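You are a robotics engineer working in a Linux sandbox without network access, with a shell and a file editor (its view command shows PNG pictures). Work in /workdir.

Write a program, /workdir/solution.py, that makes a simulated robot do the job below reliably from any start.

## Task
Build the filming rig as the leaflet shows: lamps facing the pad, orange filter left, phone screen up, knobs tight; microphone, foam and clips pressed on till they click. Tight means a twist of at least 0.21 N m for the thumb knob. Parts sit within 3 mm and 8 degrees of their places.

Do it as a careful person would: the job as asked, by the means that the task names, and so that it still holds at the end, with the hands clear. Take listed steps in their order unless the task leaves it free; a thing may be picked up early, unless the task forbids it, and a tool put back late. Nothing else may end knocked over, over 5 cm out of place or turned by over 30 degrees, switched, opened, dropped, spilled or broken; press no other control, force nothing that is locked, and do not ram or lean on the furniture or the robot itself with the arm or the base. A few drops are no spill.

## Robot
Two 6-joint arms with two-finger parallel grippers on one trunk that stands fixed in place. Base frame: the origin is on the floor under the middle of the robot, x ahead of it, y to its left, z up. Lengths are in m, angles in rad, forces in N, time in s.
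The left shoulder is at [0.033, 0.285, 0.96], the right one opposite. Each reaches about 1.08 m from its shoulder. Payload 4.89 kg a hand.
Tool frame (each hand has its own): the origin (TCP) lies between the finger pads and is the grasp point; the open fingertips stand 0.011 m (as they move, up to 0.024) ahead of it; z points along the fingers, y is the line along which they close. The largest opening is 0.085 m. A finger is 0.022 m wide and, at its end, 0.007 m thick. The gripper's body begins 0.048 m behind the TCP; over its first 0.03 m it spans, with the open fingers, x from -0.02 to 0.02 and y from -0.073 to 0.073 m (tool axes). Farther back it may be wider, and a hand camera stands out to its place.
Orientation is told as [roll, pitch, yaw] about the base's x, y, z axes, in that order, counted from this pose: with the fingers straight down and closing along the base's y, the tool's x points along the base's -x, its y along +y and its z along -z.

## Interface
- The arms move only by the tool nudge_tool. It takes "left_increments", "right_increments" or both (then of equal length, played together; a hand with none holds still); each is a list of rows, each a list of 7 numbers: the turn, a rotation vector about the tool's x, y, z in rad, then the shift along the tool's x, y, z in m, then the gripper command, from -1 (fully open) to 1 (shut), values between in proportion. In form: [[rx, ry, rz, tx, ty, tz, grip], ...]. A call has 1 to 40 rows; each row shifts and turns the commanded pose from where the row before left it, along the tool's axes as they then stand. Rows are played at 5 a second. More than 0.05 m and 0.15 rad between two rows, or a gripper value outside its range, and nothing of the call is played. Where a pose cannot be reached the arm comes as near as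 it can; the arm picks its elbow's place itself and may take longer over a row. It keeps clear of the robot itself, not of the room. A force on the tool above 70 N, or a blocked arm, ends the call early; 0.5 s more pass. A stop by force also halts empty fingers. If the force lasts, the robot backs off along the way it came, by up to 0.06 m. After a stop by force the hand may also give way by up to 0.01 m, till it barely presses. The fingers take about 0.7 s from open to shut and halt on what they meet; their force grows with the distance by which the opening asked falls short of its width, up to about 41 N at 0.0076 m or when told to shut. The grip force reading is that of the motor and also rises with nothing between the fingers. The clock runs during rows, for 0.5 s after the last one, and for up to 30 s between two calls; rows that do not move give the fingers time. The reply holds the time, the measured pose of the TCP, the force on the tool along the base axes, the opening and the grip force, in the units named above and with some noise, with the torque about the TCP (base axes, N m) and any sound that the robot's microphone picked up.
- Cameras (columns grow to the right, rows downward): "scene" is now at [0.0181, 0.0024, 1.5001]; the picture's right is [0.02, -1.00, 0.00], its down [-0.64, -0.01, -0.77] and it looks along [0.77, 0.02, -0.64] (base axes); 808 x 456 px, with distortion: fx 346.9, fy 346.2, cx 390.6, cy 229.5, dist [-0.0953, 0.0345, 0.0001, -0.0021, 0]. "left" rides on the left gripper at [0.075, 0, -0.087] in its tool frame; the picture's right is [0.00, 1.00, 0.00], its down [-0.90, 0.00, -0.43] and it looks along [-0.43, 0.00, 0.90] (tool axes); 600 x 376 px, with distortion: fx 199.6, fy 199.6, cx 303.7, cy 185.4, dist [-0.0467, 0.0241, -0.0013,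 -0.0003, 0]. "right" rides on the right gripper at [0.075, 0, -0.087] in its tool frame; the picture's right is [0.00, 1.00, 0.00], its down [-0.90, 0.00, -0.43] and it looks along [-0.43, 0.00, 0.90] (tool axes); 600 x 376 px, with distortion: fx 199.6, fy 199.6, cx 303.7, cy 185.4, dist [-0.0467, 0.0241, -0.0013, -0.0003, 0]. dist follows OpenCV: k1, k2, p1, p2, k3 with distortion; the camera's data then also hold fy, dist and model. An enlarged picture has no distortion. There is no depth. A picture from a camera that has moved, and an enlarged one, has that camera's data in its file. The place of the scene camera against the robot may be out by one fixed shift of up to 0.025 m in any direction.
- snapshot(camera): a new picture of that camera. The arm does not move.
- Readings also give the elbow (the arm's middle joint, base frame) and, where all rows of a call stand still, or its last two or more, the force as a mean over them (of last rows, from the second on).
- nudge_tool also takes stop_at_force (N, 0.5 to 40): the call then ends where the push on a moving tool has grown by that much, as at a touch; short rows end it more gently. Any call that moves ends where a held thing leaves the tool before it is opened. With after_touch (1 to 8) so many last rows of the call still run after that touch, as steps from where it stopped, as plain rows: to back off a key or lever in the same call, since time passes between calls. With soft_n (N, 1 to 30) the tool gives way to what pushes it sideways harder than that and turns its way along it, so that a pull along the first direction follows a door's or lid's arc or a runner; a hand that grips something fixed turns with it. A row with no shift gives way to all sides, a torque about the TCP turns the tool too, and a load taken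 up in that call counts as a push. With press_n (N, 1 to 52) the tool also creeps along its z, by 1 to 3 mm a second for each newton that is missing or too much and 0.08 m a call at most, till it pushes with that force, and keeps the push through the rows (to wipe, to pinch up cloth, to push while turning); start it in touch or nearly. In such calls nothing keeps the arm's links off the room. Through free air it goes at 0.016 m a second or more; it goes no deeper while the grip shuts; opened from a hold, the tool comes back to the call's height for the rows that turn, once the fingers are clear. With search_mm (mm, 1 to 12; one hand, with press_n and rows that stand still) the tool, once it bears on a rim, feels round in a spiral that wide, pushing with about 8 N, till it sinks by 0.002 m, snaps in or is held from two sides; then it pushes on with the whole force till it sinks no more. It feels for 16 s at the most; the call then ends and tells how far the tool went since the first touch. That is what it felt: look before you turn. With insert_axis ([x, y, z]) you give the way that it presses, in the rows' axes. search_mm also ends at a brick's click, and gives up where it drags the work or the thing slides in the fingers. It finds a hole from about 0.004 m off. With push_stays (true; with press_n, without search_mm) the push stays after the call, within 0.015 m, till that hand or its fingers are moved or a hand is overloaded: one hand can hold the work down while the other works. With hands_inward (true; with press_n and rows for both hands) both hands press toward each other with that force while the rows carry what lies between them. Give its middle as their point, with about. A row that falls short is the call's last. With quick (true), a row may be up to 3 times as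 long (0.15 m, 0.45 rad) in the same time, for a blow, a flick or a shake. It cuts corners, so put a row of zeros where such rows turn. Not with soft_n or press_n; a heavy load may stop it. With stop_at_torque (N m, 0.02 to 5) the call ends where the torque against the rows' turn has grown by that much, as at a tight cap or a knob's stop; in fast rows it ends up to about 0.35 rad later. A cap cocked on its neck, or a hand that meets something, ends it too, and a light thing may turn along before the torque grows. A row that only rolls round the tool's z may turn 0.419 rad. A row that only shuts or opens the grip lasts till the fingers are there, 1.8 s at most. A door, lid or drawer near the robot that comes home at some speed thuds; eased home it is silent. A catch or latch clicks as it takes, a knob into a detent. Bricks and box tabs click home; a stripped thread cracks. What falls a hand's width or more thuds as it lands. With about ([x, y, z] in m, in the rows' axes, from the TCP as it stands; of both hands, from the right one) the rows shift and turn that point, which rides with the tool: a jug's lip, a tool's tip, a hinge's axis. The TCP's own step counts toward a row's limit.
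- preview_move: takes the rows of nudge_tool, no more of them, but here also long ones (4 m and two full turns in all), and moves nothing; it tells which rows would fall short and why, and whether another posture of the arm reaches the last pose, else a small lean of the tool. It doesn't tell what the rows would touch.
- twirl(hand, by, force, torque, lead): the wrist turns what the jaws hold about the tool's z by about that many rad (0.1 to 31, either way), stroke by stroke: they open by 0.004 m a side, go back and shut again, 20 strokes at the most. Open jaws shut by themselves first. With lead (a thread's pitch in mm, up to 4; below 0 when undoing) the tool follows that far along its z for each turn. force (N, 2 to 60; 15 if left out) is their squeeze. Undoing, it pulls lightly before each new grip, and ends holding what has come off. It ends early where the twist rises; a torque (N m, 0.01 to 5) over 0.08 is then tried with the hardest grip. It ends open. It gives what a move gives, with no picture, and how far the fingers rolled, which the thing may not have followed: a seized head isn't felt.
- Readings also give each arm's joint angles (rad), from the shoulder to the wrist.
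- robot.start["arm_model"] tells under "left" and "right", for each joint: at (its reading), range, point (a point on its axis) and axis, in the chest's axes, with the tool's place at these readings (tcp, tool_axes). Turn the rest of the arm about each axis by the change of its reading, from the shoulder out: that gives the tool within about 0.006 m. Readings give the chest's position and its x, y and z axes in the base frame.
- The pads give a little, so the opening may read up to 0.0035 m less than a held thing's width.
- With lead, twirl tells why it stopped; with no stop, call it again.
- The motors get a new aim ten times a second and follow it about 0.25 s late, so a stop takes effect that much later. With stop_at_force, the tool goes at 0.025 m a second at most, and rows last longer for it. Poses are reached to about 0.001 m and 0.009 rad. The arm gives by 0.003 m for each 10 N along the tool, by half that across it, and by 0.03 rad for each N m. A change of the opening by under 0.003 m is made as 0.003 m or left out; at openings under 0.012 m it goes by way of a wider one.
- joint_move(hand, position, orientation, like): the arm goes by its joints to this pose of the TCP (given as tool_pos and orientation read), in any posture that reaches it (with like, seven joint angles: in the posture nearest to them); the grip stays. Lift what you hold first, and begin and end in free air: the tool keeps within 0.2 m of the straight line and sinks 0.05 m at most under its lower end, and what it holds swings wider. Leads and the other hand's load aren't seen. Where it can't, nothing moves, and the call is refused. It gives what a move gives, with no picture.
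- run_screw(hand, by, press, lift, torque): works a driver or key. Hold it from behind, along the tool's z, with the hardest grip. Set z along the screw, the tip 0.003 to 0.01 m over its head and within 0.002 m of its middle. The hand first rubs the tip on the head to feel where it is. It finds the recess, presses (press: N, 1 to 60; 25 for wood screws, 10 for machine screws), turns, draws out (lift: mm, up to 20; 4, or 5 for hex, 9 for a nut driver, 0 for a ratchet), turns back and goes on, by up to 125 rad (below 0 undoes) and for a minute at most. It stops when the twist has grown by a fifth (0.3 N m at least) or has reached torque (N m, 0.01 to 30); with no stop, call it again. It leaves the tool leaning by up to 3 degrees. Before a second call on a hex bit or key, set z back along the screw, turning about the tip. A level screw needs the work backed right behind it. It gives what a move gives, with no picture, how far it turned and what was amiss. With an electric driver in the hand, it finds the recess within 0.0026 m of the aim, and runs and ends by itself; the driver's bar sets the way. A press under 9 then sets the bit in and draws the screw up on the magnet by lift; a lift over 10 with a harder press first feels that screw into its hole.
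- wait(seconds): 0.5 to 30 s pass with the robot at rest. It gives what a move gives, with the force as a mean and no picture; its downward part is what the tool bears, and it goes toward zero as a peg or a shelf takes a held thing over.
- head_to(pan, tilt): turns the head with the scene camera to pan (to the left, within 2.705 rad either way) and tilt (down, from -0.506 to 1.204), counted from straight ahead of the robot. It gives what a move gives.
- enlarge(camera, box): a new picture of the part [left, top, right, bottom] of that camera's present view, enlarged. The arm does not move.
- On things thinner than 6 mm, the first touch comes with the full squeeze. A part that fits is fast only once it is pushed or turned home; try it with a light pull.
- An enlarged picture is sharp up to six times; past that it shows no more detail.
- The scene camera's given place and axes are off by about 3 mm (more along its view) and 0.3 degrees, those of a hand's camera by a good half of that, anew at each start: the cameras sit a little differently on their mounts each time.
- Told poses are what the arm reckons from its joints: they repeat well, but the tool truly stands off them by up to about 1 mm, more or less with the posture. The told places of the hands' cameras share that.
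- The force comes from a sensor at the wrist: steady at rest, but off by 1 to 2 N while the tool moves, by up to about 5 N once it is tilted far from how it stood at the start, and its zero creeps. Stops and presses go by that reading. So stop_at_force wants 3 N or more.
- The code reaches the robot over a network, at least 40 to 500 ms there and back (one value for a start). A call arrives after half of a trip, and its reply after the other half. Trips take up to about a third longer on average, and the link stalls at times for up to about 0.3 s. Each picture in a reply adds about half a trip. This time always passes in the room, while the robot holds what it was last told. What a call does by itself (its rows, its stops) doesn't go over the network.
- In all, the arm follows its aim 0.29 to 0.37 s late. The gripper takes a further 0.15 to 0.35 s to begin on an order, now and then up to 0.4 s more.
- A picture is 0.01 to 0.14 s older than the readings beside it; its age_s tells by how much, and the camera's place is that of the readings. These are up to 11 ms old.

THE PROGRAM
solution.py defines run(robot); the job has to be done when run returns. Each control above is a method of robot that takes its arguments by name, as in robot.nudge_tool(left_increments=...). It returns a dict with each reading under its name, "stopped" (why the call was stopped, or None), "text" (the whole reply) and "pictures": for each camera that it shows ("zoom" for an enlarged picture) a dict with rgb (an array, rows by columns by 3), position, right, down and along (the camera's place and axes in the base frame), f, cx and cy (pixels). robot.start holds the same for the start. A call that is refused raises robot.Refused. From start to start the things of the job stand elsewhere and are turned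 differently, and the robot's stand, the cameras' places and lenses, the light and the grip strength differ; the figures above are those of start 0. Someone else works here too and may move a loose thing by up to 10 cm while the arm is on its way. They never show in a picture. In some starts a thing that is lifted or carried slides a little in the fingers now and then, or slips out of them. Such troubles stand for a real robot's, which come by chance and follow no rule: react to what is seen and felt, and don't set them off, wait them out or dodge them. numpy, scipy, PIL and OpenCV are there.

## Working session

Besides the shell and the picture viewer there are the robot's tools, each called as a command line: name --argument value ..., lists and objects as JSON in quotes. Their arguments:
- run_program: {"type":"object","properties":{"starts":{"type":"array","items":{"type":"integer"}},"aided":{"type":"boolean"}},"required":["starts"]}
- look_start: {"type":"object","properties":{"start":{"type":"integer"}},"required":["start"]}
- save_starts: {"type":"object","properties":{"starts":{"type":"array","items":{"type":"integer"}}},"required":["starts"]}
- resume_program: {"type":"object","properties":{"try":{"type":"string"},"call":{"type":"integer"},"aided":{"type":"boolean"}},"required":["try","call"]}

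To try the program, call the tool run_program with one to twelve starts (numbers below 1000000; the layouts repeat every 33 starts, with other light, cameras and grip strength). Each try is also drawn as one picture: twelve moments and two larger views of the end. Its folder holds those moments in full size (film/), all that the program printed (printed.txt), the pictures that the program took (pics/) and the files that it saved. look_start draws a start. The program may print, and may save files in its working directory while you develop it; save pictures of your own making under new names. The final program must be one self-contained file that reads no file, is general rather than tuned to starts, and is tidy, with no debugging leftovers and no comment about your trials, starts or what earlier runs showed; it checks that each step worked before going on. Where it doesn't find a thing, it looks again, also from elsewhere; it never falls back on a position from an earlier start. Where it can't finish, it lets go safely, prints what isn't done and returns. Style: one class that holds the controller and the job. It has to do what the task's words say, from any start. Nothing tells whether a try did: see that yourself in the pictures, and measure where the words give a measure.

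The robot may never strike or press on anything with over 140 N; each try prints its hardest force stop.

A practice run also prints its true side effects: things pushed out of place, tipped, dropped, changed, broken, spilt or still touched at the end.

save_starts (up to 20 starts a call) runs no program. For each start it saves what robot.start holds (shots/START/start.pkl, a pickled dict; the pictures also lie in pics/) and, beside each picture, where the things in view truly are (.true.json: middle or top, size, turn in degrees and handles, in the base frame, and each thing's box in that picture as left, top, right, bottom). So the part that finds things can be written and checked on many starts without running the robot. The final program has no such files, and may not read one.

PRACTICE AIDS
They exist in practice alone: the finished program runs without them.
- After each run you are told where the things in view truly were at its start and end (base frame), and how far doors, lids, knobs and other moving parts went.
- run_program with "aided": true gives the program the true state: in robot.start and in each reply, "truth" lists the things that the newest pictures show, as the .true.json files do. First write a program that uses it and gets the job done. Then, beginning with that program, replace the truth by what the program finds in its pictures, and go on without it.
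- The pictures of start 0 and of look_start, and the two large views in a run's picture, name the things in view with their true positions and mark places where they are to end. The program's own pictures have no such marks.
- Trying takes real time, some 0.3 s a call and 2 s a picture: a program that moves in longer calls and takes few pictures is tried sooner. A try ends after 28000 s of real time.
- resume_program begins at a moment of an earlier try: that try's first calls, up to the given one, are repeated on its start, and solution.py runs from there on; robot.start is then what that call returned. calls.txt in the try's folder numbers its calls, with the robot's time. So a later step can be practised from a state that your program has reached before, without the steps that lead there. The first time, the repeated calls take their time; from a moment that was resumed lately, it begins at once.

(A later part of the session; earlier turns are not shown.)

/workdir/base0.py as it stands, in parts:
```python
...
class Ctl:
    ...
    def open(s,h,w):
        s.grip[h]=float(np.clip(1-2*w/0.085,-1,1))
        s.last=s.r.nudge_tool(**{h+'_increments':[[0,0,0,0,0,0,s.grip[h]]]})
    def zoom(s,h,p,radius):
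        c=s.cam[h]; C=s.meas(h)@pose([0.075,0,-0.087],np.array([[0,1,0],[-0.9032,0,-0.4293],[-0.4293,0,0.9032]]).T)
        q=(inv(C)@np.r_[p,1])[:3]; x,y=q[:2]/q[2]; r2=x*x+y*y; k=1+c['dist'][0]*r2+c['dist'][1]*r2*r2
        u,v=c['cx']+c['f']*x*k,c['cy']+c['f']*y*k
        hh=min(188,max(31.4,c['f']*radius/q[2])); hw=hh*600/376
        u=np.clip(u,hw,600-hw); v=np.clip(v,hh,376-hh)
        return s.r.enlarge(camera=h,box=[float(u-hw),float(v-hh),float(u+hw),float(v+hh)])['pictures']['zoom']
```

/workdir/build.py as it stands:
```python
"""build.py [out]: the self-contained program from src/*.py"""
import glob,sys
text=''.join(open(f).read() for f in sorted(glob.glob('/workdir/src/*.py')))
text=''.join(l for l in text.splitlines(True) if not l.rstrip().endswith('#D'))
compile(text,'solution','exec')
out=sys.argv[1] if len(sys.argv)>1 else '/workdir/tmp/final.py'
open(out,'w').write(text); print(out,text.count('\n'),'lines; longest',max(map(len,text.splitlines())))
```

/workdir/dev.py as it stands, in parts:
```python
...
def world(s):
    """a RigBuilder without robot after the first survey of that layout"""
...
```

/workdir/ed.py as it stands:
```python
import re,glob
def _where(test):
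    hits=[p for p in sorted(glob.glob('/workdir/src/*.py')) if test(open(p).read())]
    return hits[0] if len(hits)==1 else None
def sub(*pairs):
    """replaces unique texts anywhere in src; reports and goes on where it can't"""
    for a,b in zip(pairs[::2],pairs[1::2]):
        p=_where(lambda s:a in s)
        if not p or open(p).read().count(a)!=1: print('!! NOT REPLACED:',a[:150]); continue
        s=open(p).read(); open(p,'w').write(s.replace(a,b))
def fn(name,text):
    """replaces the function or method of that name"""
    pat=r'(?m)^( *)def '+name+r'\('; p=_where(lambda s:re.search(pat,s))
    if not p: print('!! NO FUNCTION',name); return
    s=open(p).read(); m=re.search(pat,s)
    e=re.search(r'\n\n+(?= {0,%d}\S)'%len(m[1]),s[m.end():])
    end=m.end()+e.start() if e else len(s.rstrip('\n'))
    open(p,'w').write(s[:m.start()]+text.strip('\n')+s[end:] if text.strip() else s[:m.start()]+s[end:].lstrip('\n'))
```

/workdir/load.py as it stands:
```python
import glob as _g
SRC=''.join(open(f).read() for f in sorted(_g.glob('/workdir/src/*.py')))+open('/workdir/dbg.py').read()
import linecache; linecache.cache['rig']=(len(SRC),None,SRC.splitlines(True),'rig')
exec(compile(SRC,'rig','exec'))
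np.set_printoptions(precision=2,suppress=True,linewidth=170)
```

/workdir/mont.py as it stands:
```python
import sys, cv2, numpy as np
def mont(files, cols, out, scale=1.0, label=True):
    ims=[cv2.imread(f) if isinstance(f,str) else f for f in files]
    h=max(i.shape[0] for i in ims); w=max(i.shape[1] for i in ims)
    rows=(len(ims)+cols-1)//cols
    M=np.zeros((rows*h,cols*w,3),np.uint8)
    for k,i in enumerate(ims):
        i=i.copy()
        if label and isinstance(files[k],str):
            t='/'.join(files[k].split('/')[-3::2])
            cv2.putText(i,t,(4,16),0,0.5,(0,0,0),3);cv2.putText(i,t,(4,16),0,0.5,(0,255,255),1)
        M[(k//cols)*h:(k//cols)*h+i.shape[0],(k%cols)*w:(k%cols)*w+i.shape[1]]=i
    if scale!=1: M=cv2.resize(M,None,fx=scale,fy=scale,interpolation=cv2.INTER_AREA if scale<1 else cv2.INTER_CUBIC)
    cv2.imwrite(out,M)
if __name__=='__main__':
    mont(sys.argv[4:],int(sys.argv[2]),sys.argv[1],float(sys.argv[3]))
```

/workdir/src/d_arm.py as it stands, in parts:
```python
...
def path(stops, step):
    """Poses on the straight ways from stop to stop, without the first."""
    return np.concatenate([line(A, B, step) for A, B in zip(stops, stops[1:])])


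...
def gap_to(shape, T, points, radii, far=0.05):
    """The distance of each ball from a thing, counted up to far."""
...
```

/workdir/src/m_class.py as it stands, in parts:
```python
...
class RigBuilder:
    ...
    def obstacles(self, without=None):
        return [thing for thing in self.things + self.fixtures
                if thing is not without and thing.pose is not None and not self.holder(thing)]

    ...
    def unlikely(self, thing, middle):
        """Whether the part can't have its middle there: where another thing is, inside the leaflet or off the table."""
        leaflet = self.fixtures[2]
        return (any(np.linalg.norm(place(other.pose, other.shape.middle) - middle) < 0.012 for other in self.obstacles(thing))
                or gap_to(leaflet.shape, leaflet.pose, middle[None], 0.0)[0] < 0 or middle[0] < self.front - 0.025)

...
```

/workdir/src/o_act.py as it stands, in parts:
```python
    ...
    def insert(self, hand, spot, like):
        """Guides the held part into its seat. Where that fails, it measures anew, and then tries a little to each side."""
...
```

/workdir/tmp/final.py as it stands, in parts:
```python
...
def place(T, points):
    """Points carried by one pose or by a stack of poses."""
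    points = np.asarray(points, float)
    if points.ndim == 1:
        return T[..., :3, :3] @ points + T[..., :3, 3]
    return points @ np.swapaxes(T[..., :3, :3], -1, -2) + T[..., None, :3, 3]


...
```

```bash
cd /workdir && export OMP_NUM_THREADS=1 PYTHONPATH=.:$PYTHONPATH && cat > tmp/e.py <<'E'
from ed import *
fn('unlikely','''    def unlikely(self, thing, middle):
        """Whether the part can't have its middle there: where another small part is, inside the leaflet or off the table."""
        leaflet = self.fixtures[2]
        taken = any(np.linalg.norm(place(other.pose, other.shape.middle) - middle) < 0.012
                    for other in self.obstacles(thing) if other.shape.radius < 0.1)
        return int(taken or gap_to(leaflet.shape, leaflet.pose, middle[None], 0.0)[0] < 0 or middle[0] < self.front - 0.025)
''')
E
python tmp/e.py; python build.py; python - <<'E'
import sys; sys.path.insert(0,'/workdir')
from dev import *
b=world(1)
for t in b.things: print(t.kind.name, b.unlikely(t,place(t.pose,t.shape.middle)), round(t.shape.radius,3))
E
cmp solution.py devsolution.py; cat devsolution.py
```

```text
/workdir/tmp/final.py 2179 lines; longest 157
base 0 0.16
bridge 0 0.125
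phone 0 0.068
pad 0 0.062
orange filter 0 0.031
blue filter 0 0.031
upright 0 0.087
upright 0 0.087
microphone 0 0.044
clip 0 0.037
clip 0 0.037
foam 0 0.023
battery 0 0.024
battery 0 0.024
lamp 0 0.035
lamp 0 0.035
knob 0 0.018
knob 0 0.018
import os
os.environ['OMP_NUM_THREADS']=os.environ['OPENBLAS_NUM_THREADS']='1'
import sys; sys.path.insert(0,'/workdir')
from load import run
```

```bash
cd /workdir && awk 'length>130{c++} length>140{d++} length>120{e++} END{print e,c,d}' tmp/final.py; cp tmp/final.py solution.py; nproc; free -g
```

```text
114 34 9
2
               total        used        free      shared  buff/cache   available
Mem:               3           0           3           0           0           3
Swap:              0           0           0
```

run_program --starts '[145,146,147,148]'

```text
start 145: the program ran to its end; ended at 3582 s after 1257 calls; force stops 0; side effects: none; picture: runs/032_start145/film.png
truly, at the start (base frame, m): rig base middle [0.787, -0.034, 0.76], turned -156.0 degrees; linen stage pad middle [0.881, 0.272, 0.754], turned -89.0 degrees; shoe lamp middle [0.663, 0.213, 0.772], turned 48.0 degrees; lamp battery middle [0.904, 0.133, 0.767], turned -130.0 degrees; orange lamp filter middle [0.757, 0.258, 0.774], turned -91.0 degrees; rig upright middle [0.911, 0.169, 0.834], turned -91.0 degrees; shoe lamp middle [0.674, -0.215, 0.772], turned -48.0 degrees; lamp battery middle [0.881, -0.307, 0.767], turned -103.0 degrees; blue lamp filter middle [0.747, -0.315, 0.774], turned -94.0 degrees; rig upright middle [0.907, -0.24, 0.834], turned -94.0 degrees; phone bridge middle [0.708, 0.387, 0.754], turned 36.0 degrees; phone middle [0.726, -0.419, 0.76], turned -4.0 degrees; microphone middle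 [0.885, -0.429, 0.792], turned -94.0 degrees; foam windshield middle [0.872, -0.473, 0.765], turned 8.0 degrees; thumb knob middle [0.763, 0.198, 0.757], turned -1.0 degrees; phone clip middle [0.831, 0.175, 0.757], turned -1.0 degrees
truly, at the end (base frame, m): rig base middle [0.838, 0.011, 0.76], turned -157.0 degrees; linen stage pad middle [0.834, 0.02, 0.756], turned 23.0 degrees; shoe lamp middle [0.896, 0.09, 0.774], turned -157.0 degrees; lamp battery middle [0.903, 0.092, 0.794], turned -157.0 degrees; orange lamp filter middle [0.886, 0.086, 0.788], turned 23.0 degrees; rig upright middle [0.951, 0.026, 0.836], turned -158.0 degrees; shoe lamp middle [0.74, 0.023, 0.774], turned 23.0 degrees; lamp battery middle [0.735, 0.022, 0.794], turned -157.0 degrees; blue lamp filter middle [0.752, 0.028, 0.788], turned -157.0 degrees; rig upright middle [0.748, -0.06, 0.836], turned 23.0 degrees; phone bridge middle [0.849, -0.017, 0.906], turned 23.0 degrees; phone middle [0.849, -0.017, 0.912], turned 23.0 degrees; microphone middle [0.812, -0.07, 0.794], turned 97.0 degrees; foam windshield middle [0.812, -0.07, 0.837], turned -171.0 degrees; thumb knob middle [0.951, 0.026, 0.917], turned -125.0 degrees; phone clip middle [0.886, -0.001, 0.913], turned 24.0 degrees
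The rig is built.

start 146: the program ran to its end; ended at 2195 s after 916 calls; force stops 0; side effects: none; picture: runs/032_start146/film.png
truly, at the start (base frame, m): rig base middle [0.846, 0.062, 0.76], turned -89.0 degrees; linen stage pad middle [0.93, 0.359, 0.754], turned -89.0 degrees; shoe lamp middle [0.736, 0.289, 0.772], turned -99.0 degrees; lamp battery middle [0.658, 0.35, 0.745], turned 128.0 degrees; orange lamp filter middle [0.806, 0.345, 0.774], turned -91.0 degrees; rig upright middle [0.959, 0.257, 0.834], turned -91.0 degrees; shoe lamp middle [0.679, -0.202, 0.772], turned 115.0 degrees; lamp battery middle [0.897, -0.416, 0.745], turned 75.0 degrees; blue lamp filter middle [0.795, -0.23, 0.774], turned -90.0 degrees; rig upright middle [0.95, -0.145, 0.834], turned -90.0 degrees; phone bridge middle [0.876, 0.438, 0.761], turned 4.0 degrees; phone middle [0.78, -0.335, 0.76], turned 0.0 degrees; microphone middle [0.94, -0.335, 0.792], turned -90.0 degrees; foam windshield middle [0.943, -0.189, 0.765], turned -173.0 degrees; thumb knob middle [0.874, 0.272, 0.757], turned 71.0 degrees; phone clip middle [0.667, 0.256, 0.748], turned -10.0 degrees
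truly, at the end (base frame, m): rig base middle [0.846, 0.062, 0.76], turned -89.0 degrees; linen stage pad middle [0.836, 0.062, 0.756], turned -89.0 degrees; shoe lamp middle [0.795, 0.147, 0.774], turned -88.0 degrees; lamp battery middle [0.795, 0.153, 0.794], turned 92.0 degrees; orange lamp filter middle [0.796, 0.134, 0.788], turned 92.0 degrees; rig upright middle [0.875, 0.173, 0.836], turned 180.0 degrees; shoe lamp middle [0.797, -0.023, 0.774], turned 90.0 degrees; lamp battery middle [0.797, -0.03, 0.794], turned -90.0 degrees; blue lamp filter middle [0.798, -0.011, 0.788], turned -90.0 degrees; rig upright middle [0.878, -0.048, 0.836], turned -90.0 degrees; phone bridge middle [0.877, 0.063, 0.907], turned 91.0 degrees; phone middle [0.877, 0.062, 0.913], turned 91.0 degrees; microphone middle [0.911, 0.008, 0.794], turned -159.0 degrees; foam windshield middle [0.911, 0.008, 0.837], turned 148.0 degrees; thumb knob middle [0.876, 0.173, 0.917], turned -10.0 degrees; phone clip middle [0.878, 0.023, 0.913], turned 91.0 degrees
The rig is built.

start 147: the program ran to its end; ended at 2211 s after 836 calls; force stops 0; side effects: none; picture: runs/032_start147/film.png
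truly, at the start (base frame, m): rig base middle [0.798, 0.137, 0.76], turned 175.0 degrees; linen stage pad middle [0.862, 0.456, 0.754], turned -84.0 degrees; shoe lamp middle [0.648, 0.325, 0.772], turned 147.0 degrees; lamp battery middle [0.635, 0.435, 0.767], turned 135.0 degrees; orange lamp filter middle [0.74, 0.431, 0.774], turned -86.0 degrees; rig upright middle [0.9, 0.356, 0.834], turned -86.0 degrees; shoe lamp middle [0.67, -0.128, 0.772], turned 121.0 degrees; lamp battery middle [0.76, -0.096, 0.767], turned -83.0 degrees; blue lamp filter middle [0.76, -0.141, 0.774], turned -87.0 degrees; rig upright middle [0.91, -0.047, 0.834], turned -87.0 degrees; phone bridge middle [0.705, 0.538, 0.754], turned -173.0 degrees; phone middle [0.751, -0.246, 0.76], turned 3.0 degrees; microphone middle [0.911, -0.237, 0.792], turned -87.0 degrees; foam windshield middle [0.676, -0.057, 0.765], turned 135.0 degrees; thumb knob middle [0.734, 0.342, 0.757], turned 34.0 degrees; phone clip middle [0.807, 0.331, 0.753], turned -18.0 degrees
truly, at the end (base frame, m): rig base middle [0.798, 0.137, 0.76], turned 175.0 degrees; linen stage pad middle [0.799, 0.147, 0.756], turned -5.0 degrees; shoe lamp middle [0.717, 0.194, 0.774], turned -5.0 degrees; lamp battery middle [0.71, 0.195, 0.794], turned -5.0 degrees; orange lamp filter middle [0.874, 0.18, 0.788], turned 175.0 degrees; rig upright middle [0.904, 0.097, 0.836], turned 173.0 degrees; shoe lamp middle [0.886, 0.179, 0.774], turned 175.0 degrees; lamp battery middle [0.893, 0.179, 0.794], turned -5.0 degrees; blue lamp filter middle [0.729, 0.192, 0.788], turned 175.0 degrees; rig upright middle [0.686, 0.116, 0.836], turned -6.0 degrees; phone bridge middle [0.795, 0.107, 0.906], turned 175.0 degrees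; phone middle [0.794, 0.107, 0.912], turned 175.0 degrees; microphone middle [0.737, 0.078, 0.794], turned 93.0 degrees; foam windshield middle [0.737, 0.078, 0.837], turned -50.0 degrees; thumb knob middle [0.686, 0.116, 0.917], turned 107.0 degrees; phone clip middle [0.835, 0.103, 0.913], turned -6.0 degrees
The rig is built.

start 148: the program ran to its end; ended at 1944 s after 746 calls; force stops 0; side effects: none; picture: runs/032_start148/film.png
truly, at the start (base frame, m): rig base middle [0.765, 0.008, 0.76], turned -85.0 degrees; linen stage pad middle [0.872, 0.321, 0.754], turned -91.0 degrees; shoe lamp middle [0.624, 0.204, 0.773], turned 61.0 degrees; lamp battery middle [0.865, 0.245, 0.767], turned 145.0 degrees; orange lamp filter middle [0.748, 0.31, 0.774], turned -93.0 degrees; rig upright middle [0.899, 0.218, 0.834], turned -93.0 degrees; shoe lamp middle [0.693, -0.194, 0.772], turned -169.0 degrees; lamp battery middle [0.853, -0.239, 0.767], turned 32.0 degrees; blue lamp filter middle [0.745, -0.28, 0.774], turned -90.0 degrees; rig upright middle [0.9, -0.195, 0.834], turned -90.0 degrees; phone bridge middle [0.721, 0.371, 0.754], turned 180.0 degrees; phone middle [0.73, -0.385, 0.76], turned 0.0 degrees; microphone middle [0.89, -0.385, 0.792], turned -90.0 degrees; foam windshield middle [0.727, -0.318, 0.765], turned -49.0 degrees; thumb knob middle [0.717, 0.239, 0.757], turned 0.0 degrees; phone clip middle [0.8, 0.217, 0.757], turned 6.0 degrees
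truly, at the end (base frame, m): rig base middle [0.765, 0.008, 0.76], turned -85.0 degrees; linen stage pad middle [0.754, 0.007, 0.756], turned 95.0 degrees; shoe lamp middle [0.708, 0.088, 0.774], turned -85.0 degrees; lamp battery middle [0.708, 0.094, 0.794], turned -85.0 degrees; orange lamp filter middle [0.709, 0.075, 0.788], turned 95.0 degrees; rig upright middle [0.785, 0.12, 0.836], turned -176.0 degrees; shoe lamp middle [0.723, -0.081, 0.774], turned 96.0 degrees; lamp battery middle [0.724, -0.087, 0.794], turned 96.0 degrees; blue lamp filter middle [0.721, -0.069, 0.788], turned -85.0 degrees; rig upright middle [0.805, -0.099, 0.836], turned -85.0 degrees; phone bridge middle [0.795, 0.01, 0.906], turned 95.0 degrees; phone middle [0.795, 0.01, 0.912], turned -85.0 degrees; microphone middle [0.834, -0.041, 0.794], turned -137.0 degrees; foam windshield middle [0.834, -0.041, 0.837], turned -122.0 degrees; thumb knob middle [0.786, 0.12, 0.917], turned -156.0 degrees; phone clip middle [0.792, 0.05, 0.913], turned -85.0 degrees
The rig is built.
```

View /workdir/runs/032_start145/film.png

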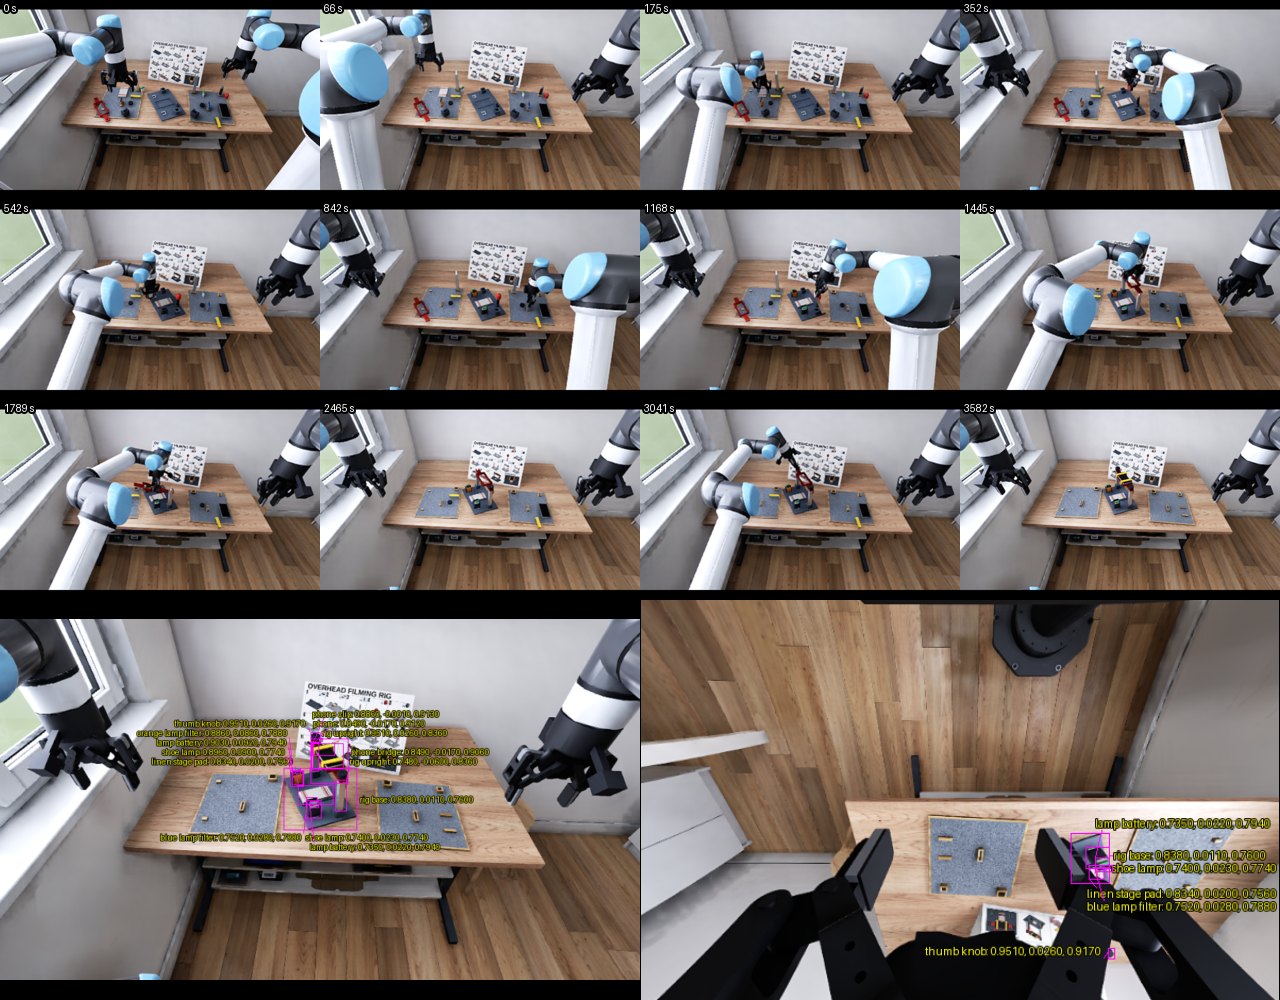

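```bash
cd /workdir; cp solution.py tmp/fallback_032.py; ls runs/032_start145; cat runs/032_start145/printed.txt | head -40; head -30 runs/032_start145/calls.txt | cut -c1-200; du -sh runs; df -h /workdir | tail -1
```

```text
calls.txt
film
film.png
pics
printed.txt
solution.py
The rig is built.
1 10.1 s nudge_tool
2 13.4 s nudge_tool
3 13.9 s enlarge
4 14.8 s enlarge
5 18.3 s nudge_tool
6 18.8 s enlarge
7 22.3 s nudge_tool
8 22.8 s enlarge
9 30.7 s nudge_tool
10 31.2 s enlarge
11 35.9 s nudge_tool
12 36.5 s enlarge
13 39.8 s nudge_tool
14 40.4 s enlarge
15 44.2 s nudge_tool
16 44.7 s enlarge
17 48.3 s nudge_tool
18 48.9 s enlarge
19 51.8 s nudge_tool
20 52.3 s enlarge
21 60.5 s nudge_tool
22 64.7 s nudge_tool
23 65.2 s enlarge
24 66.1 s enlarge
25 68.9 s nudge_tool
26 69.5 s enlarge
27 72.9 s nudge_tool
28 73.5 s enlarge
29 76.4 s nudge_tool
30 76.9 s enlarge
14G	runs
/dev/vda        252G   16G   66G  19% /
```

```bash
cd /workdir && cp devsolution.py solution.py
```

```text
(no output)
```

run_program --starts '[145,149,150,151,152,153,154,155]'

```text
start 145: the program ran to its end; ended at 2273 s after 801 calls; force stops 0; side effects: none; picture: runs/033_start145/film.png
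truly, at the start (base frame, m): rig base middle [0.787, -0.034, 0.76], turned -156.0 degrees; linen stage pad middle [0.881, 0.272, 0.754], turned -89.0 degrees; shoe lamp middle [0.663, 0.213, 0.772], turned 48.0 degrees; lamp battery middle [0.904, 0.133, 0.767], turned -130.0 degrees; orange lamp filter middle [0.757, 0.258, 0.774], turned -91.0 degrees; rig upright middle [0.911, 0.169, 0.834], turned -91.0 degrees; shoe lamp middle [0.674, -0.215, 0.772], turned -48.0 degrees; lamp battery middle [0.881, -0.307, 0.767], turned -103.0 degrees; blue lamp filter middle [0.747, -0.315, 0.774], turned -94.0 degrees; rig upright middle [0.907, -0.24, 0.834], turned -94.0 degrees; phone bridge middle [0.708, 0.387, 0.754], turned 36.0 degrees; phone middle [0.726, -0.419, 0.76], turned -4.0 degrees; microphone middle [0.885, -0.429, 0.792], turned -94.0 degrees; foam windshield middle [0.872, -0.473, 0.765], turned 8.0 degrees; thumb knob middle [0.763, 0.198, 0.757], turned -1.0 degrees; phone clip middle [0.831, 0.175, 0.757], turned -1.0 degrees
truly, at the end (base frame, m): rig base middle [0.787, -0.034, 0.76], turned -156.0 degrees; linen stage pad middle [0.783, -0.025, 0.756], turned 24.0 degrees; shoe lamp middle [0.844, 0.046, 0.774], turned -155.0 degrees; lamp battery middle [0.85, 0.049, 0.794], turned -156.0 degrees; orange lamp filter middle [0.834, 0.042, 0.788], turned 25.0 degrees; rig upright middle [0.9, -0.016, 0.836], turned -157.0 degrees; shoe lamp middle [0.69, -0.024, 0.774], turned 24.0 degrees; lamp battery middle [0.685, -0.026, 0.794], turned -156.0 degrees; blue lamp filter middle [0.701, -0.018, 0.788], turned -156.0 degrees; rig upright middle [0.7, -0.107, 0.836], turned 114.0 degrees; phone bridge middle [0.801, -0.061, 0.906],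 turned 25.0 degrees; phone middle [0.8, -0.061, 0.912], turned 25.0 degrees; microphone middle [0.764, -0.115, 0.794], turned 99.0 degrees; foam windshield middle [0.764, -0.115, 0.837], turned -170.0 degrees; thumb knob middle [0.9, -0.016, 0.917], turned -76.0 degrees; phone clip middle [0.764, -0.078, 0.913], turned 24.0 degrees
The rig is built.

start 149: the program ran to its end; ended at 1798 s after 754 calls; force stops 0; side effects: none; picture: runs/033_start149/film.png
truly, at the start (base frame, m): rig base middle [0.81, 0.06, 0.76], turned -90.0 degrees; linen stage pad middle [0.891, 0.379, 0.754], turned -91.0 degrees; shoe lamp middle [0.668, 0.332, 0.772], turned 90.0 degrees; lamp battery middle [0.641, 0.223, 0.759], turned 6.0 degrees; orange lamp filter middle [0.767, 0.369, 0.774], turned -93.0 degrees; rig upright middle [0.917, 0.275, 0.834], turned -93.0 degrees; shoe lamp middle [0.665, -0.208, 0.772], turned -7.0 degrees; lamp battery middle [0.726, -0.424, 0.745], turned -29.0 degrees; blue lamp filter middle [0.745, -0.23, 0.774], turned -90.0 degrees; rig upright middle [0.9, -0.145, 0.834], turned -90.0 degrees; phone bridge middle [0.741, 0.503, 0.754], turned -141.0 degrees; phone middle [0.73, -0.335, 0.76], turned 0.0 degrees; microphone middle [0.89, -0.335, 0.792], turned -90.0 degrees; foam windshield middle [0.638, -0.268, 0.765], turned 109.0 degrees; thumb knob middle [0.741, 0.257, 0.757], turned -159.0 degrees; phone clip middle [0.926, 0.224, 0.748], turned 98.0 degrees
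truly, at the end (base frame, m): rig base middle [0.81, 0.06, 0.76], turned -90.0 degrees; linen stage pad middle [0.8, 0.059, 0.756], turned -90.0 degrees; shoe lamp middle [0.76, 0.144, 0.774], turned -90.0 degrees; lamp battery middle [0.761, 0.151, 0.794], turned 90.0 degrees; orange lamp filter middle [0.76, 0.132, 0.788], turned 90.0 degrees; rig upright middle [0.84, 0.17, 0.836], turned 179.0 degrees; shoe lamp middle [0.76, -0.025, 0.774], turned 89.0 degrees; lamp battery middle [0.76, -0.031, 0.794], turned 89.0 degrees; blue lamp filter middle [0.76, -0.013, 0.788], turned -91.0 degrees; rig upright middle [0.84, -0.05, 0.836], turned -91.0 degrees; phone bridge middle [0.841, 0.059, 0.906], turned 90.0 degrees; phone middle [0.841, 0.059, 0.912], turned -90.0 degrees; microphone middle [0.874, 0.005, 0.794], turned -29.0 degrees; foam windshield middle [0.874, 0.005, 0.837], turned 32.0 degrees; thumb knob middle [0.84, 0.17, 0.917], turned 43.0 degrees; phone clip middle [0.841, 0.099, 0.913], turned -90.0 degrees
The rig is built.

start 150: the program ran to its end; ended at 2291 s after 919 calls; force stops 0; side effects: none; picture: runs/033_start150/film.png
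truly, at the start (base frame, m): rig base middle [0.815, 0.182, 0.76], turned 171.0 degrees; linen stage pad middle [0.942, 0.441, 0.754], turned 95.0 degrees; shoe lamp middle [0.703, 0.34, 0.772], turned 104.0 degrees; lamp battery middle [0.928, 0.286, 0.753], turned 168.0 degrees; orange lamp filter middle [0.795, 0.45, 0.774], turned -90.0 degrees; rig upright middle [0.95, 0.365, 0.834], turned -90.0 degrees; shoe lamp middle [0.703, -0.064, 0.772], turned -163.0 degrees; lamp battery middle [0.915, -0.28, 0.767], turned -33.0 degrees; blue lamp filter middle [0.801, -0.142, 0.774], turned -86.0 degrees; rig upright middle [0.949, -0.045, 0.834], turned -86.0 degrees; phone bridge middle [0.9, 0.577, 0.761], turned -175.0 degrees; phone middle [0.794, -0.248, 0.76], turned 4.0 degrees; microphone middle [0.954, -0.235, 0.792], turned -86.0 degrees; foam windshield middle [0.723, -0.151, 0.765], turned 77.0 degrees; thumb knob middle [0.805, 0.344, 0.757], turned 169.0 degrees; phone clip middle [0.718, 0.489, 0.757], turned -89.0 degrees
truly, at the end (base frame, m): rig base middle [0.815, 0.182, 0.76], turned 171.0 degrees; linen stage pad middle [0.816, 0.192, 0.756], turned 171.0 degrees; shoe lamp middle [0.739, 0.244, 0.774], turned -9.0 degrees; lamp battery middle [0.912, 0.217, 0.794], turned -9.0 degrees; orange lamp filter middle [0.895, 0.22, 0.788], turned 171.0 degrees; rig upright middle [0.919, 0.136, 0.836], turned -100.0 degrees; shoe lamp middle [0.906, 0.218, 0.774], turned 171.0 degrees; lamp battery middle [0.733, 0.245, 0.794], turned -9.0 degrees; blue lamp filter middle [0.751, 0.242, 0.788], turned 171.0 degrees; rig upright middle [0.702, 0.169, 0.836], turned -9.0 degrees; phone bridge middle [0.811, 0.152, 0.906], turned 172.0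 degrees; phone middle [0.811, 0.153, 0.912], turned -9.0 degrees; microphone middle [0.751, 0.127, 0.794], turned -71.0 degrees; foam windshield middle [0.751, 0.127, 0.837], turned 103.0 degrees; thumb knob middle [0.702, 0.169, 0.917], turned 74.0 degrees; phone clip middle [0.851, 0.147, 0.913], turned 171.0 degrees
The rig is built.

start 151: the program ran to its end; ended at 1999 s after 778 calls; force stops 0; side effects: none; picture: runs/033_start151/film.png
truly, at the start (base frame, m): rig base middle [0.81, 0.16, 0.76], turned -90.0 degrees; linen stage pad middle [0.917, 0.565, 0.754], turned 10.0 degrees; shoe lamp middle [0.67, 0.37, 0.772], turned -96.0 degrees; lamp battery middle [0.627, 0.412, 0.767], turned -79.0 degrees; orange lamp filter middle [0.745, 0.45, 0.774], turned -90.0 degrees; rig upright middle [0.9, 0.365, 0.834], turned -90.0 degrees; shoe lamp middle [0.681, 0.052, 0.76], turned -9.0 degrees; lamp battery middle [0.903, -0.313, 0.745], turned 40.0 degrees; blue lamp filter middle [0.745, -0.13, 0.774], turned -90.0 degrees; rig upright middle [0.9, -0.045, 0.834], turned -90.0 degrees; phone bridge middle [0.71, 0.564, 0.754], turned -24.0 degrees; phone middle [0.73, -0.235, 0.76], turned 0.0 degrees; microphone middle [0.89, -0.235, 0.792], turned -90.0 degrees; foam windshield middle [0.728, -0.159, 0.765], turned 0.0 degrees; thumb knob middle [0.75, 0.37, 0.757], turned -90.0 degrees; phone clip middle [0.84, 0.347, 0.753], turned -164.0 degrees
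truly, at the end (base frame, m): rig base middle [0.81, 0.16, 0.76], turned -90.0 degrees; linen stage pad middle [0.8, 0.16, 0.756], turned 90.0 degrees; shoe lamp middle [0.76, 0.075, 0.774], turned 90.0 degrees; lamp battery middle [0.761, 0.251, 0.794], turned -90.0 degrees; orange lamp filter middle [0.761, 0.233, 0.788], turned 90.0 degrees; rig upright middle [0.84, 0.27, 0.836], turned 179.0 degrees; shoe lamp middle [0.761, 0.245, 0.774], turned -90.0 degrees; lamp battery middle [0.761, 0.069, 0.794], turned -90.0 degrees; blue lamp filter middle [0.761, 0.086, 0.788], turned -90.0 degrees; rig upright middle [0.84, 0.05, 0.836], turned -91.0 degrees; phone bridge middle [0.84, 0.16, 0.906], turned 90.0 degrees; phone middle [0.841, 0.161, 0.912], turned 90.0 degrees; microphone middle [0.874, 0.105, 0.794], turned 28.0 degrees; foam windshield middle [0.874, 0.105, 0.837], turned 123.0 degrees; thumb knob middle [0.84, 0.27, 0.917], turned -129.0 degrees; phone clip middle [0.84, 0.2, 0.913], turned 90.0 degrees
The rig is built.

start 152: the program ran to its end; ended at 1767 s after 723 calls; force stops 0; side effects: none; picture: runs/033_start152/film.png
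truly, at the start (base frame, m): rig base middle [0.81, 0.06, 0.76], turned -90.0 degrees; linen stage pad middle [0.88, 0.36, 0.754], turned -92.0 degrees; shoe lamp middle [0.638, 0.326, 0.772], turned -160.0 degrees; lamp battery middle [0.664, 0.477, 0.767], turned -24.0 degrees; orange lamp filter middle [0.756, 0.351, 0.774], turned -94.0 degrees; rig upright middle [0.905, 0.256, 0.834], turned -94.0 degrees; shoe lamp middle [0.687, -0.208, 0.772], turned -147.0 degrees; lamp battery middle [0.776, -0.195, 0.767], turned -23.0 degrees; blue lamp filter middle [0.745, -0.23, 0.774], turned -90.0 degrees; rig upright middle [0.9, -0.145, 0.834], turned -90.0 degrees; phone bridge middle [0.85, 0.459, 0.754], turned -14.0 degrees; phone middle [0.73, -0.335, 0.76], turned 0.0 degrees; microphone middle [0.89, -0.335, 0.792], turned -90.0 degrees; foam windshield middle [0.89, -0.415, 0.755], turned -9.0 degrees; thumb knob middle [0.732, 0.278, 0.757], turned 139.0 degrees; phone clip middle [0.649, 0.232, 0.753], turned -43.0 degrees
truly, at the end (base frame, m): rig base middle [0.81, 0.06, 0.76], turned -90.0 degrees; linen stage pad middle [0.8, 0.06, 0.756], turned -90.0 degrees; shoe lamp middle [0.76, 0.144, 0.774], turned -90.0 degrees; lamp battery middle [0.761, 0.151, 0.794], turned 90.0 degrees; orange lamp filter middle [0.761, 0.133, 0.788], turned 90.0 degrees; rig upright middle [0.84, 0.17, 0.836], turned 179.0 degrees; shoe lamp middle [0.76, -0.025, 0.774], turned 90.0 degrees; lamp battery middle [0.76, -0.032, 0.794], turned 90.0 degrees; blue lamp filter middle [0.76, -0.013, 0.788], turned -90.0 degrees; rig upright middle [0.84, -0.05, 0.836], turned -1.0 degrees; phone bridge middle [0.84, 0.06, 0.906], turned -90.0 degrees; phone middle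 [0.84, 0.06, 0.912], turned 90.0 degrees; microphone middle [0.874, 0.005, 0.794], turned 121.0 degrees; foam windshield middle [0.874, 0.005, 0.837], turned 99.0 degrees; thumb knob middle [0.84, 0.17, 0.917], turned 83.0 degrees; phone clip middle [0.84, 0.1, 0.913], turned 90.0 degrees
The rig is built.

start 153: the program ran to its end; ended at 2470 s after 974 calls; force stops 0; side effects: none; picture: runs/033_start153/film.png
truly, at the start (base frame, m): rig base middle [0.763, -0.043, 0.76], turned -14.0 degrees; linen stage pad middle [0.894, 0.244, 0.754], turned 84.0 degrees; shoe lamp middle [0.616, 0.13, 0.764], turned 83.0 degrees; lamp battery middle [0.838, 0.156, 0.767], turned -176.0 degrees; orange lamp filter middle [0.756, 0.248, 0.774], turned -92.0 degrees; rig upright middle [0.908, 0.158, 0.834], turned -92.0 degrees; shoe lamp middle [0.644, -0.236, 0.772], turned 13.0 degrees; lamp battery middle [0.762, -0.167, 0.745], turned -177.0 degrees; blue lamp filter middle [0.745, -0.33, 0.774], turned -90.0 degrees; rig upright middle [0.9, -0.245, 0.834], turned -90.0 degrees; phone bridge middle [0.795, 0.361, 0.764], turned -2.0 degrees; phone middle [0.73, -0.435, 0.76], turned 0.0 degrees; microphone middle [0.89, -0.435, 0.792], turned -90.0 degrees; foam windshield middle [0.83, -0.455, 0.765], turned 119.0 degrees; thumb knob middle [0.691, 0.162, 0.757], turned -80.0 degrees; phone clip middle [0.65, 0.297, 0.753], turned 109.0 degrees
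truly, at the end (base frame, m): rig base middle [0.763, -0.043, 0.76], turned -14.0 degrees; linen stage pad middle [0.76, -0.053, 0.756], turned -14.0 degrees; shoe lamp middle [0.669, -0.07, 0.774], turned -14.0 degrees; lamp battery middle [0.664, -0.069, 0.794], turned 166.0 degrees; orange lamp filter middle [0.682, -0.074, 0.788], turned 166.0 degrees; rig upright middle [0.877, -0.04, 0.836], turned -105.0 degrees; shoe lamp middle [0.833, -0.112, 0.774], turned 165.0 degrees; lamp battery middle [0.839, -0.113, 0.794], turned 165.0 degrees; blue lamp filter middle [0.821, -0.109, 0.788], turned -15.0 degrees; rig upright middle [0.664, 0.013, 0.836], turned -104.0 degrees; phone bridge middle [0.771, -0.013, 0.906], turned -14.0 degrees; phone middle [0.771, -0.014, 0.912], turned -14.0 degrees; microphone middle [0.832, 0.006, 0.794], turned -104.0 degrees; foam windshield middle [0.832, 0.006, 0.837], turned -142.0 degrees; thumb knob middle [0.664, 0.013, 0.917], turned 160.0 degrees; phone clip middle [0.733, -0.004, 0.913], turned -14.0 degrees
The rig is built.

start 154: the program ran to its end; ended at 1783 s after 713 calls; force stops 0; side effects: none; picture: runs/033_start154/film.png
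truly, at the start (base frame, m): rig base middle [0.774, -0.044, 0.76], turned -90.0 degrees; linen stage pad middle [0.868, 0.267, 0.754], turned -88.0 degrees; shoe lamp middle [0.667, 0.15, 0.772], turned -59.0 degrees; lamp battery middle [0.626, 0.245, 0.767], turned -75.0 degrees; orange lamp filter middle [0.745, 0.25, 0.774], turned -90.0 degrees; rig upright middle [0.9, 0.165, 0.834], turned -90.0 degrees; shoe lamp middle [0.642, -0.256, 0.772], turned -1.0 degrees; lamp battery middle [0.818, -0.516, 0.745], turned 10.0 degrees; blue lamp filter middle [0.745, -0.33, 0.774], turned -90.0 degrees; rig upright middle [0.9, -0.245, 0.834], turned -90.0 degrees; phone bridge middle [0.901, 0.371, 0.754], turned -156.0 degrees; phone middle [0.73, -0.435, 0.76], turned 0.0 degrees; microphone middle [0.89, -0.435, 0.792], turned -90.0 degrees; foam windshield middle [0.891, -0.499, 0.761], turned -36.0 degrees; thumb knob middle [0.742, 0.189, 0.757], turned 81.0 degrees; phone clip middle [0.63, 0.315, 0.753], turned -58.0 degrees
truly, at the end (base frame, m): rig base middle [0.774, -0.044, 0.76], turned -90.0 degrees; linen stage pad middle [0.764, -0.045, 0.756], turned 90.0 degrees; shoe lamp middle [0.724, 0.04, 0.774], turned -90.0 degrees; lamp battery middle [0.724, 0.046, 0.794], turned 90.0 degrees; orange lamp filter middle [0.724, 0.028, 0.788], turned 90.0 degrees; rig upright middle [0.804, 0.066, 0.836], turned -91.0 degrees; shoe lamp middle [0.723, -0.129, 0.774], turned 90.0 degrees; lamp battery middle [0.722, -0.135, 0.794], turned -90.0 degrees; blue lamp filter middle [0.722, -0.118, 0.788], turned -90.0 degrees; rig upright middle [0.803, -0.155, 0.836], turned -91.0 degrees; phone bridge middle [0.804, -0.044, 0.906], turned 90.0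 degrees; phone middle [0.804, -0.045, 0.912], turned -90.0 degrees; microphone middle [0.837, -0.1, 0.794], turned -140.0 degrees; foam windshield middle [0.837, -0.1, 0.837], turned -92.0 degrees; thumb knob middle [0.804, 0.066, 0.917], turned -9.0 degrees; phone clip middle [0.804, -0.004, 0.913], turned 90.0 degrees
The rig is built.

start 155: the program ran to its end; ended at 2042 s after 823 calls; force stops 0; side effects: none; picture: runs/033_start155/film.png
truly, at the start (base frame, m): rig base middle [0.796, 0.061, 0.76], turned -2.0 degrees; linen stage pad middle [0.868, 0.367, 0.754], turned -88.0 degrees; shoe lamp middle [0.685, 0.304, 0.772], turned 126.0 degrees; lamp battery middle [0.685, 0.216, 0.759], turned -84.0 degrees; orange lamp filter middle [0.745, 0.35, 0.774], turned -90.0 degrees; rig upright middle [0.9, 0.265, 0.834], turned -90.0 degrees; shoe lamp middle [0.678, -0.059, 0.76], turned -22.0 degrees; lamp battery middle [0.631, -0.304, 0.767], turned 76.0 degrees; blue lamp filter middle [0.745, -0.23, 0.774], turned -90.0 degrees; rig upright middle [0.9, -0.145, 0.834], turned -90.0 degrees; phone bridge middle [0.78, 0.464, 0.764], turned 0.0 degrees; phone middle [0.73, -0.335, 0.76], turned 0.0 degrees; microphone middle [0.89, -0.335, 0.792], turned -90.0 degrees; foam windshield middle [0.826, -0.068, 0.755], turned -15.0 degrees; thumb knob middle [0.769, 0.251, 0.757], turned 80.0 degrees; phone clip middle [0.852, 0.253, 0.753], turned -174.0 degrees
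truly, at the end (base frame, m): rig base middle [0.796, 0.061, 0.76], turned -2.0 degrees; linen stage pad middle [0.796, 0.052, 0.756], turned 178.0 degrees; shoe lamp middle [0.879, 0.009, 0.774], turned 178.0 degrees; lamp battery middle [0.886, 0.009, 0.794], turned 178.0 degrees; orange lamp filter middle [0.722, 0.014, 0.788], turned 178.0 degrees; rig upright middle [0.907, 0.088, 0.836], turned 177.0 degrees; shoe lamp middle [0.71, 0.014, 0.774], turned -2.0 degrees; lamp battery middle [0.703, 0.015, 0.794], turned -1.0 degrees; blue lamp filter middle [0.868, 0.01, 0.788], turned 178.0 degrees; rig upright middle [0.687, 0.095, 0.836], turned -3.0 degrees; phone bridge middle [0.797, 0.092, 0.906], turned -2.0 degrees; phone middle [0.796, 0.093, 0.912], turned -2.0 degrees; microphone middle [0.853, 0.124, 0.794], turned -116.0 degrees; foam windshield middle [0.853, 0.124, 0.837], turned 145.0 degrees; thumb knob middle [0.687, 0.095, 0.917], turned 123.0 degrees; phone clip middle [0.837, 0.091, 0.913], turned 179.0 degrees
The rig is built.
```

```bash
cd /workdir; ls runs/032_start145/film; ls runs/032_start145/pics | wc -l; ls runs/032_start145/pics | head -5; awk '{print $1,$2,$4}' runs/032_start145/calls.txt | awk '$3=="enlarge"{printf "%s@%d ",$1,$2}' | fold -w 200 | tail -22; grep TROUBLE logs/033_*.log
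```

```text
00_0s.png
01_66s.png
02_175s.png
03_352s.png
04_542s.png
05_842s.png
06_1168s.png
07_1445s.png
08_1789s.png
09_2465s.png
10_3041s.png
11_3582s.png
682
000_left.json
000_left.png
000_right.json
000_right.png
000_scene.json
3@13 4@14 6@18 8@22 10@31 12@36 14@40 16@44 18@48 20@52 23@65 24@66 26@69 28@73 30@76 32@80 34@84 37@102 39@106 42@148 44@154 47@166 52@178 54@188 56@191 58@194 67@219 70@232 72@237 75@244 81@258 83@2
68 85@271 87@274 99@302 101@308 103@313 106@323 113@338 115@348 117@351 119@355 135@393 137@399 139@405 143@421 149@435 151@441 153@444 155@448 167@477 169@482 171@486 174@493 179@505 182@517 184@521 
186@525 198@554 201@569 203@574 206@584 211@596 213@602 215@606 217@610 226@632 229@646 231@652 234@665 239@676 241@682 243@686 245@689 257@718 259@724 261@728 264@737 269@750 272@763 274@767 276@770 
283@788 292@819 294@824 297@833 302@845 304@852 306@855 308@859 310@863 312@866 314@870 322@891 324@896 326@901 329@907 334@918 336@924 338@927 340@930 342@934 344@938 346@942 348@946 350@949 352@952 
355@961 357@965 359@969 361@977 363@981 365@986 367@991 369@996 371@1000 374@1013 376@1017 378@1020 380@1025 382@1028 384@1035 387@1058 389@1062 390@1066 392@1077 394@1081 396@1085 398@1089 400@1092 4
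02@1096 404@1101 406@1105 408@1107 417@1143 419@1147 421@1150 423@1155 425@1158 427@1161 440@1196 442@1201 444@1205 446@1208 448@1214 450@1219 454@1238 460@1252 462@1260 464@1263 466@1266 482@1307 484
@1313 486@1318 489@1329 495@1343 497@1349 499@1353 501@1356 512@1384 514@1390 516@1393 518@1399 520@1403 522@1408 524@1412 527@1421 533@1435 535@1442 544@1476 546@1480 548@1484 550@1488 552@1492 564@1
533 566@1536 568@1540 570@1545 572@1549 580@1582 582@1585 584@1589 586@1593 588@1597 604@1648 606@1652 608@1656 610@1661 613@1673 615@1677 617@1681 619@1689 621@1694 623@1698 625@1702 627@1706 629@171
2 632@1724 634@1727 636@1732 638@1735 640@1739 642@1742 644@1762 646@1768 648@1774 650@1784 652@1789 653@1804 656@1818 662@1833 665@1847 667@1852 670@1860 677@1877 679@1886 681@1890 683@1894 695@1920 
699@1934 721@2010 733@2060 744@2105 758@2156 782@2226 784@2228 787@2244 789@2249 791@2253 793@2257 795@2262 797@2267 799@2270 801@2274 803@2277 806@2288 808@2293 810@2298 812@2302 814@2305 816@2309 81
8@2339 820@2345 822@2351 825@2363 827@2366 830@2404 832@2410 834@2417 836@2421 838@2426 840@2435 842@2440 844@2444 846@2448 848@2453 850@2456 853@2469 855@2473 857@2476 859@2479 861@2482 863@2486 865@
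2515 867@2521 870@2533 872@2538 874@2542 876@2549 878@2554 880@2558 883@2591 885@2595 888@2605 893@2617 896@2629 898@2633 901@2645 903@2649 905@2653 907@2657 909@2661 911@2665 913@2669 915@2674 917@26
78 920@2689 922@2693 924@2697 926@2701 928@2705 930@2708 932@2742 934@2746 935@2748 937@2752 939@2756 941@2760 952@2784 955@2795 996@2900 1029@2983 1062@3069 1095@3156 1128@3241 1158@3317 1160@3322 11
62@3330 1164@3333 1167@3341 1174@3358 1176@3364 1178@3367 1183@3378 1185@3384 1187@3389 1190@3397 1196@3412 1198@3419 1200@3422 1202@3425 1210@3445 1213@3458 1215@3463 1218@3475 1223@3487 1225@3493 12
27@3496 1229@3499 1237@3519 1239@3525 1241@3529 1244@3543 1247@3555 1249@3560 1251@3564 1253@3567 1255@3572 logs/033_start150.log: 752  1890 TROUBLE it slipped out of the fingers
logs/033_start151.log: 736  1911 TROUBLE it gives no click
logs/033_start153.log:  53   180 TROUBLE the arm was held up on its way
logs/033_start153.log:  98   304 TROUBLE it has to be gripped anew
logs/033_start153.log: 168   457 TROUBLE it is not where it was
logs/033_start153.log: 820  2081 TROUBLE it slipped out of the fingers
logs/033_start155.log: 133   337 TROUBLE it is not where it was
```

```bash
cd /workdir && export OMP_NUM_THREADS=1 PYTHONPATH=.:$PYTHONPATH && ls runs/032_start145/pics | grep -v json | awk -F_ '$1>=636 && $1<=830' | tr '\n' ' '; sed -n 684,790p runs/032_start145/calls.txt | awk '{printf "%s:%s ",$1,$2}'
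```

```text
637_zoom.png 639_zoom.png 641_zoom.png 643_zoom.png 660_zoom.png 662_zoom.png 664_zoom.png 666_zoom.png 669_zoom.png 671_zoom.png 673_zoom.png 675_zoom.png 677_zoom.png 680_zoom.png 682_zoom.png 684_zoom.png 686_zoom.png 689_zoom.png 691_zoom.png 693_zoom.png 695_zoom.png 697_zoom.png 699_zoom.png 701_zoom.png 703_zoom.png 705_zoom.png 707_zoom.png 710_zoom.png 711_zoom.png 714_zoom.png 720_zoom.png 723_zoom.png 725_zoom.png 728_zoom.png 735_zoom.png 738_zoom.png 740_zoom.png 742_zoom.png 754_zoom.png 758_zoom.png 781_zoom.png 793_zoom.png 805_zoom.png 819_zoom.png 684:1896.5 685:1898.6 686:1900.7 687:1903.0 688:1905.1 689:1907.2 690:1909.5 691:1911.5 692:1915.7 693:1917.5 694:1919.8 695:1920.3 696:1926.2 697:1928.2 698:1934.4 699:1934.9 700:1939.4 701:1941.6 702:1943.7 703:1945.8 704:1948.0 705:1950.2 706:1952.3 707:1954.4 708:1956.5 709:1958.7 710:1960.9 711:1968.5 712:1970.4 713:1978.4 714:1980.4 715:1987.7 716:1990.8 717:1993.2 718:2000.7 719:2002.5 720:2009.6 721:2010.1 722:2013.6 723:2015.3 724:2025.3 725:2027.9 726:2035.0 727:2038.2 728:2040.4 729:2043.0 730:2050.6 731:2052.4 732:2059.4 733:2060.1 734:2063.6 735:2065.5 736:2073.5 737:2075.4 738:2082.6 739:2085.7 740:2088.0 741:2096.0 742:2097.8 743:2104.9 744:2105.5 745:2109.0 746:2111.2 747:2113.3 748:2115.4 749:2117.7 750:2125.3 751:2127.0 752:2134.1 753:2137.2 754:2139.6 755:2147.5 756:2149.2 757:2156.4 758:2156.9 759:2160.4 760:2162.2 761:2169.7 762:2171.5 763:2178.7 764:2181.8 765:2183.9 766:2186.1 767:2188.3 768:2190.6 769:2195.7 770:2197.6 771:2199.6 772:2201.6 773:2203.5 774:2205.4 775:2207.6 776:2209.5 777:2211.4 778:2213.4 779:2215.3 780:2217.7 781:2225.6 782:2226.1 783:2228.2 784:2228.8 785:2240.7 786:2244.5 787:2244.9 788:2248.5 789:2249.2 790:2252.7 
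```

```bash
cd /workdir && export OMP_NUM_THREADS=1 PYTHONPATH=.:$PYTHONPATH && ls runs/032_start145/pics/*zoom.png | wc -l; grep -c enlarge runs/032_start145/calls.txt; python - <<'E'
import glob,re
fs=sorted(glob.glob('/workdir/runs/032_start145/pics/*zoom.png'),key=lambda f:int(f.split('/')[-1].split('_')[0]))
cs=[l.split() for l in open('/workdir/runs/032_start145/calls.txt') if 'enlarge' in l]
sel=[(f,c) for f,c in zip(fs,cs) if 640<=int(c[0])<=790]
print([(f.split('/')[-1],c[0],c[1]) for f,c in sel])
open('/workdir/tmp/l.txt','w').write(' '.join(f for f,c in sel))
E
python mont.py tmp/m.png 5 0.55 $(cat tmp/l.txt)
```

```text
338
338
[('697_zoom.png', '640', '1739.4'), ('699_zoom.png', '642', '1742.9'), ('701_zoom.png', '644', '1762.1'), ('703_zoom.png', '646', '1768.0'), ('705_zoom.png', '648', '1774.8'), ('707_zoom.png', '650', '1784.1'), ('710_zoom.png', '652', '1789.9'), ('711_zoom.png', '653', '1804.3'), ('714_zoom.png', '656', '1818.7'), ('720_zoom.png', '662', '1833.8'), ('723_zoom.png', '665', '1847.3'), ('725_zoom.png', '667', '1852.5'), ('728_zoom.png', '670', '1860.5'), ('735_zoom.png', '677', '1877.0'), ('738_zoom.png', '679', '1886.9'), ('740_zoom.png', '681', '1890.7'), ('742_zoom.png', '683', '1894.1'), ('754_zoom.png', '695', '1920.3'), ('758_zoom.png', '699', '1934.9'), ('781_zoom.png', '721', '2010.1'), ('793_zoom.png', '733', '2060.1'), ('805_zoom.png', '744', '2105.5'), ('819_zoom.png', '758', '2156.9'), ('844_zoom.png', '782', '2226.1'), ('846_zoom.png', '784', '2228.8'), ('849_zoom.png', '787', '2244.9'), ('851_zoom.png', '789', '2249.2')]
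```

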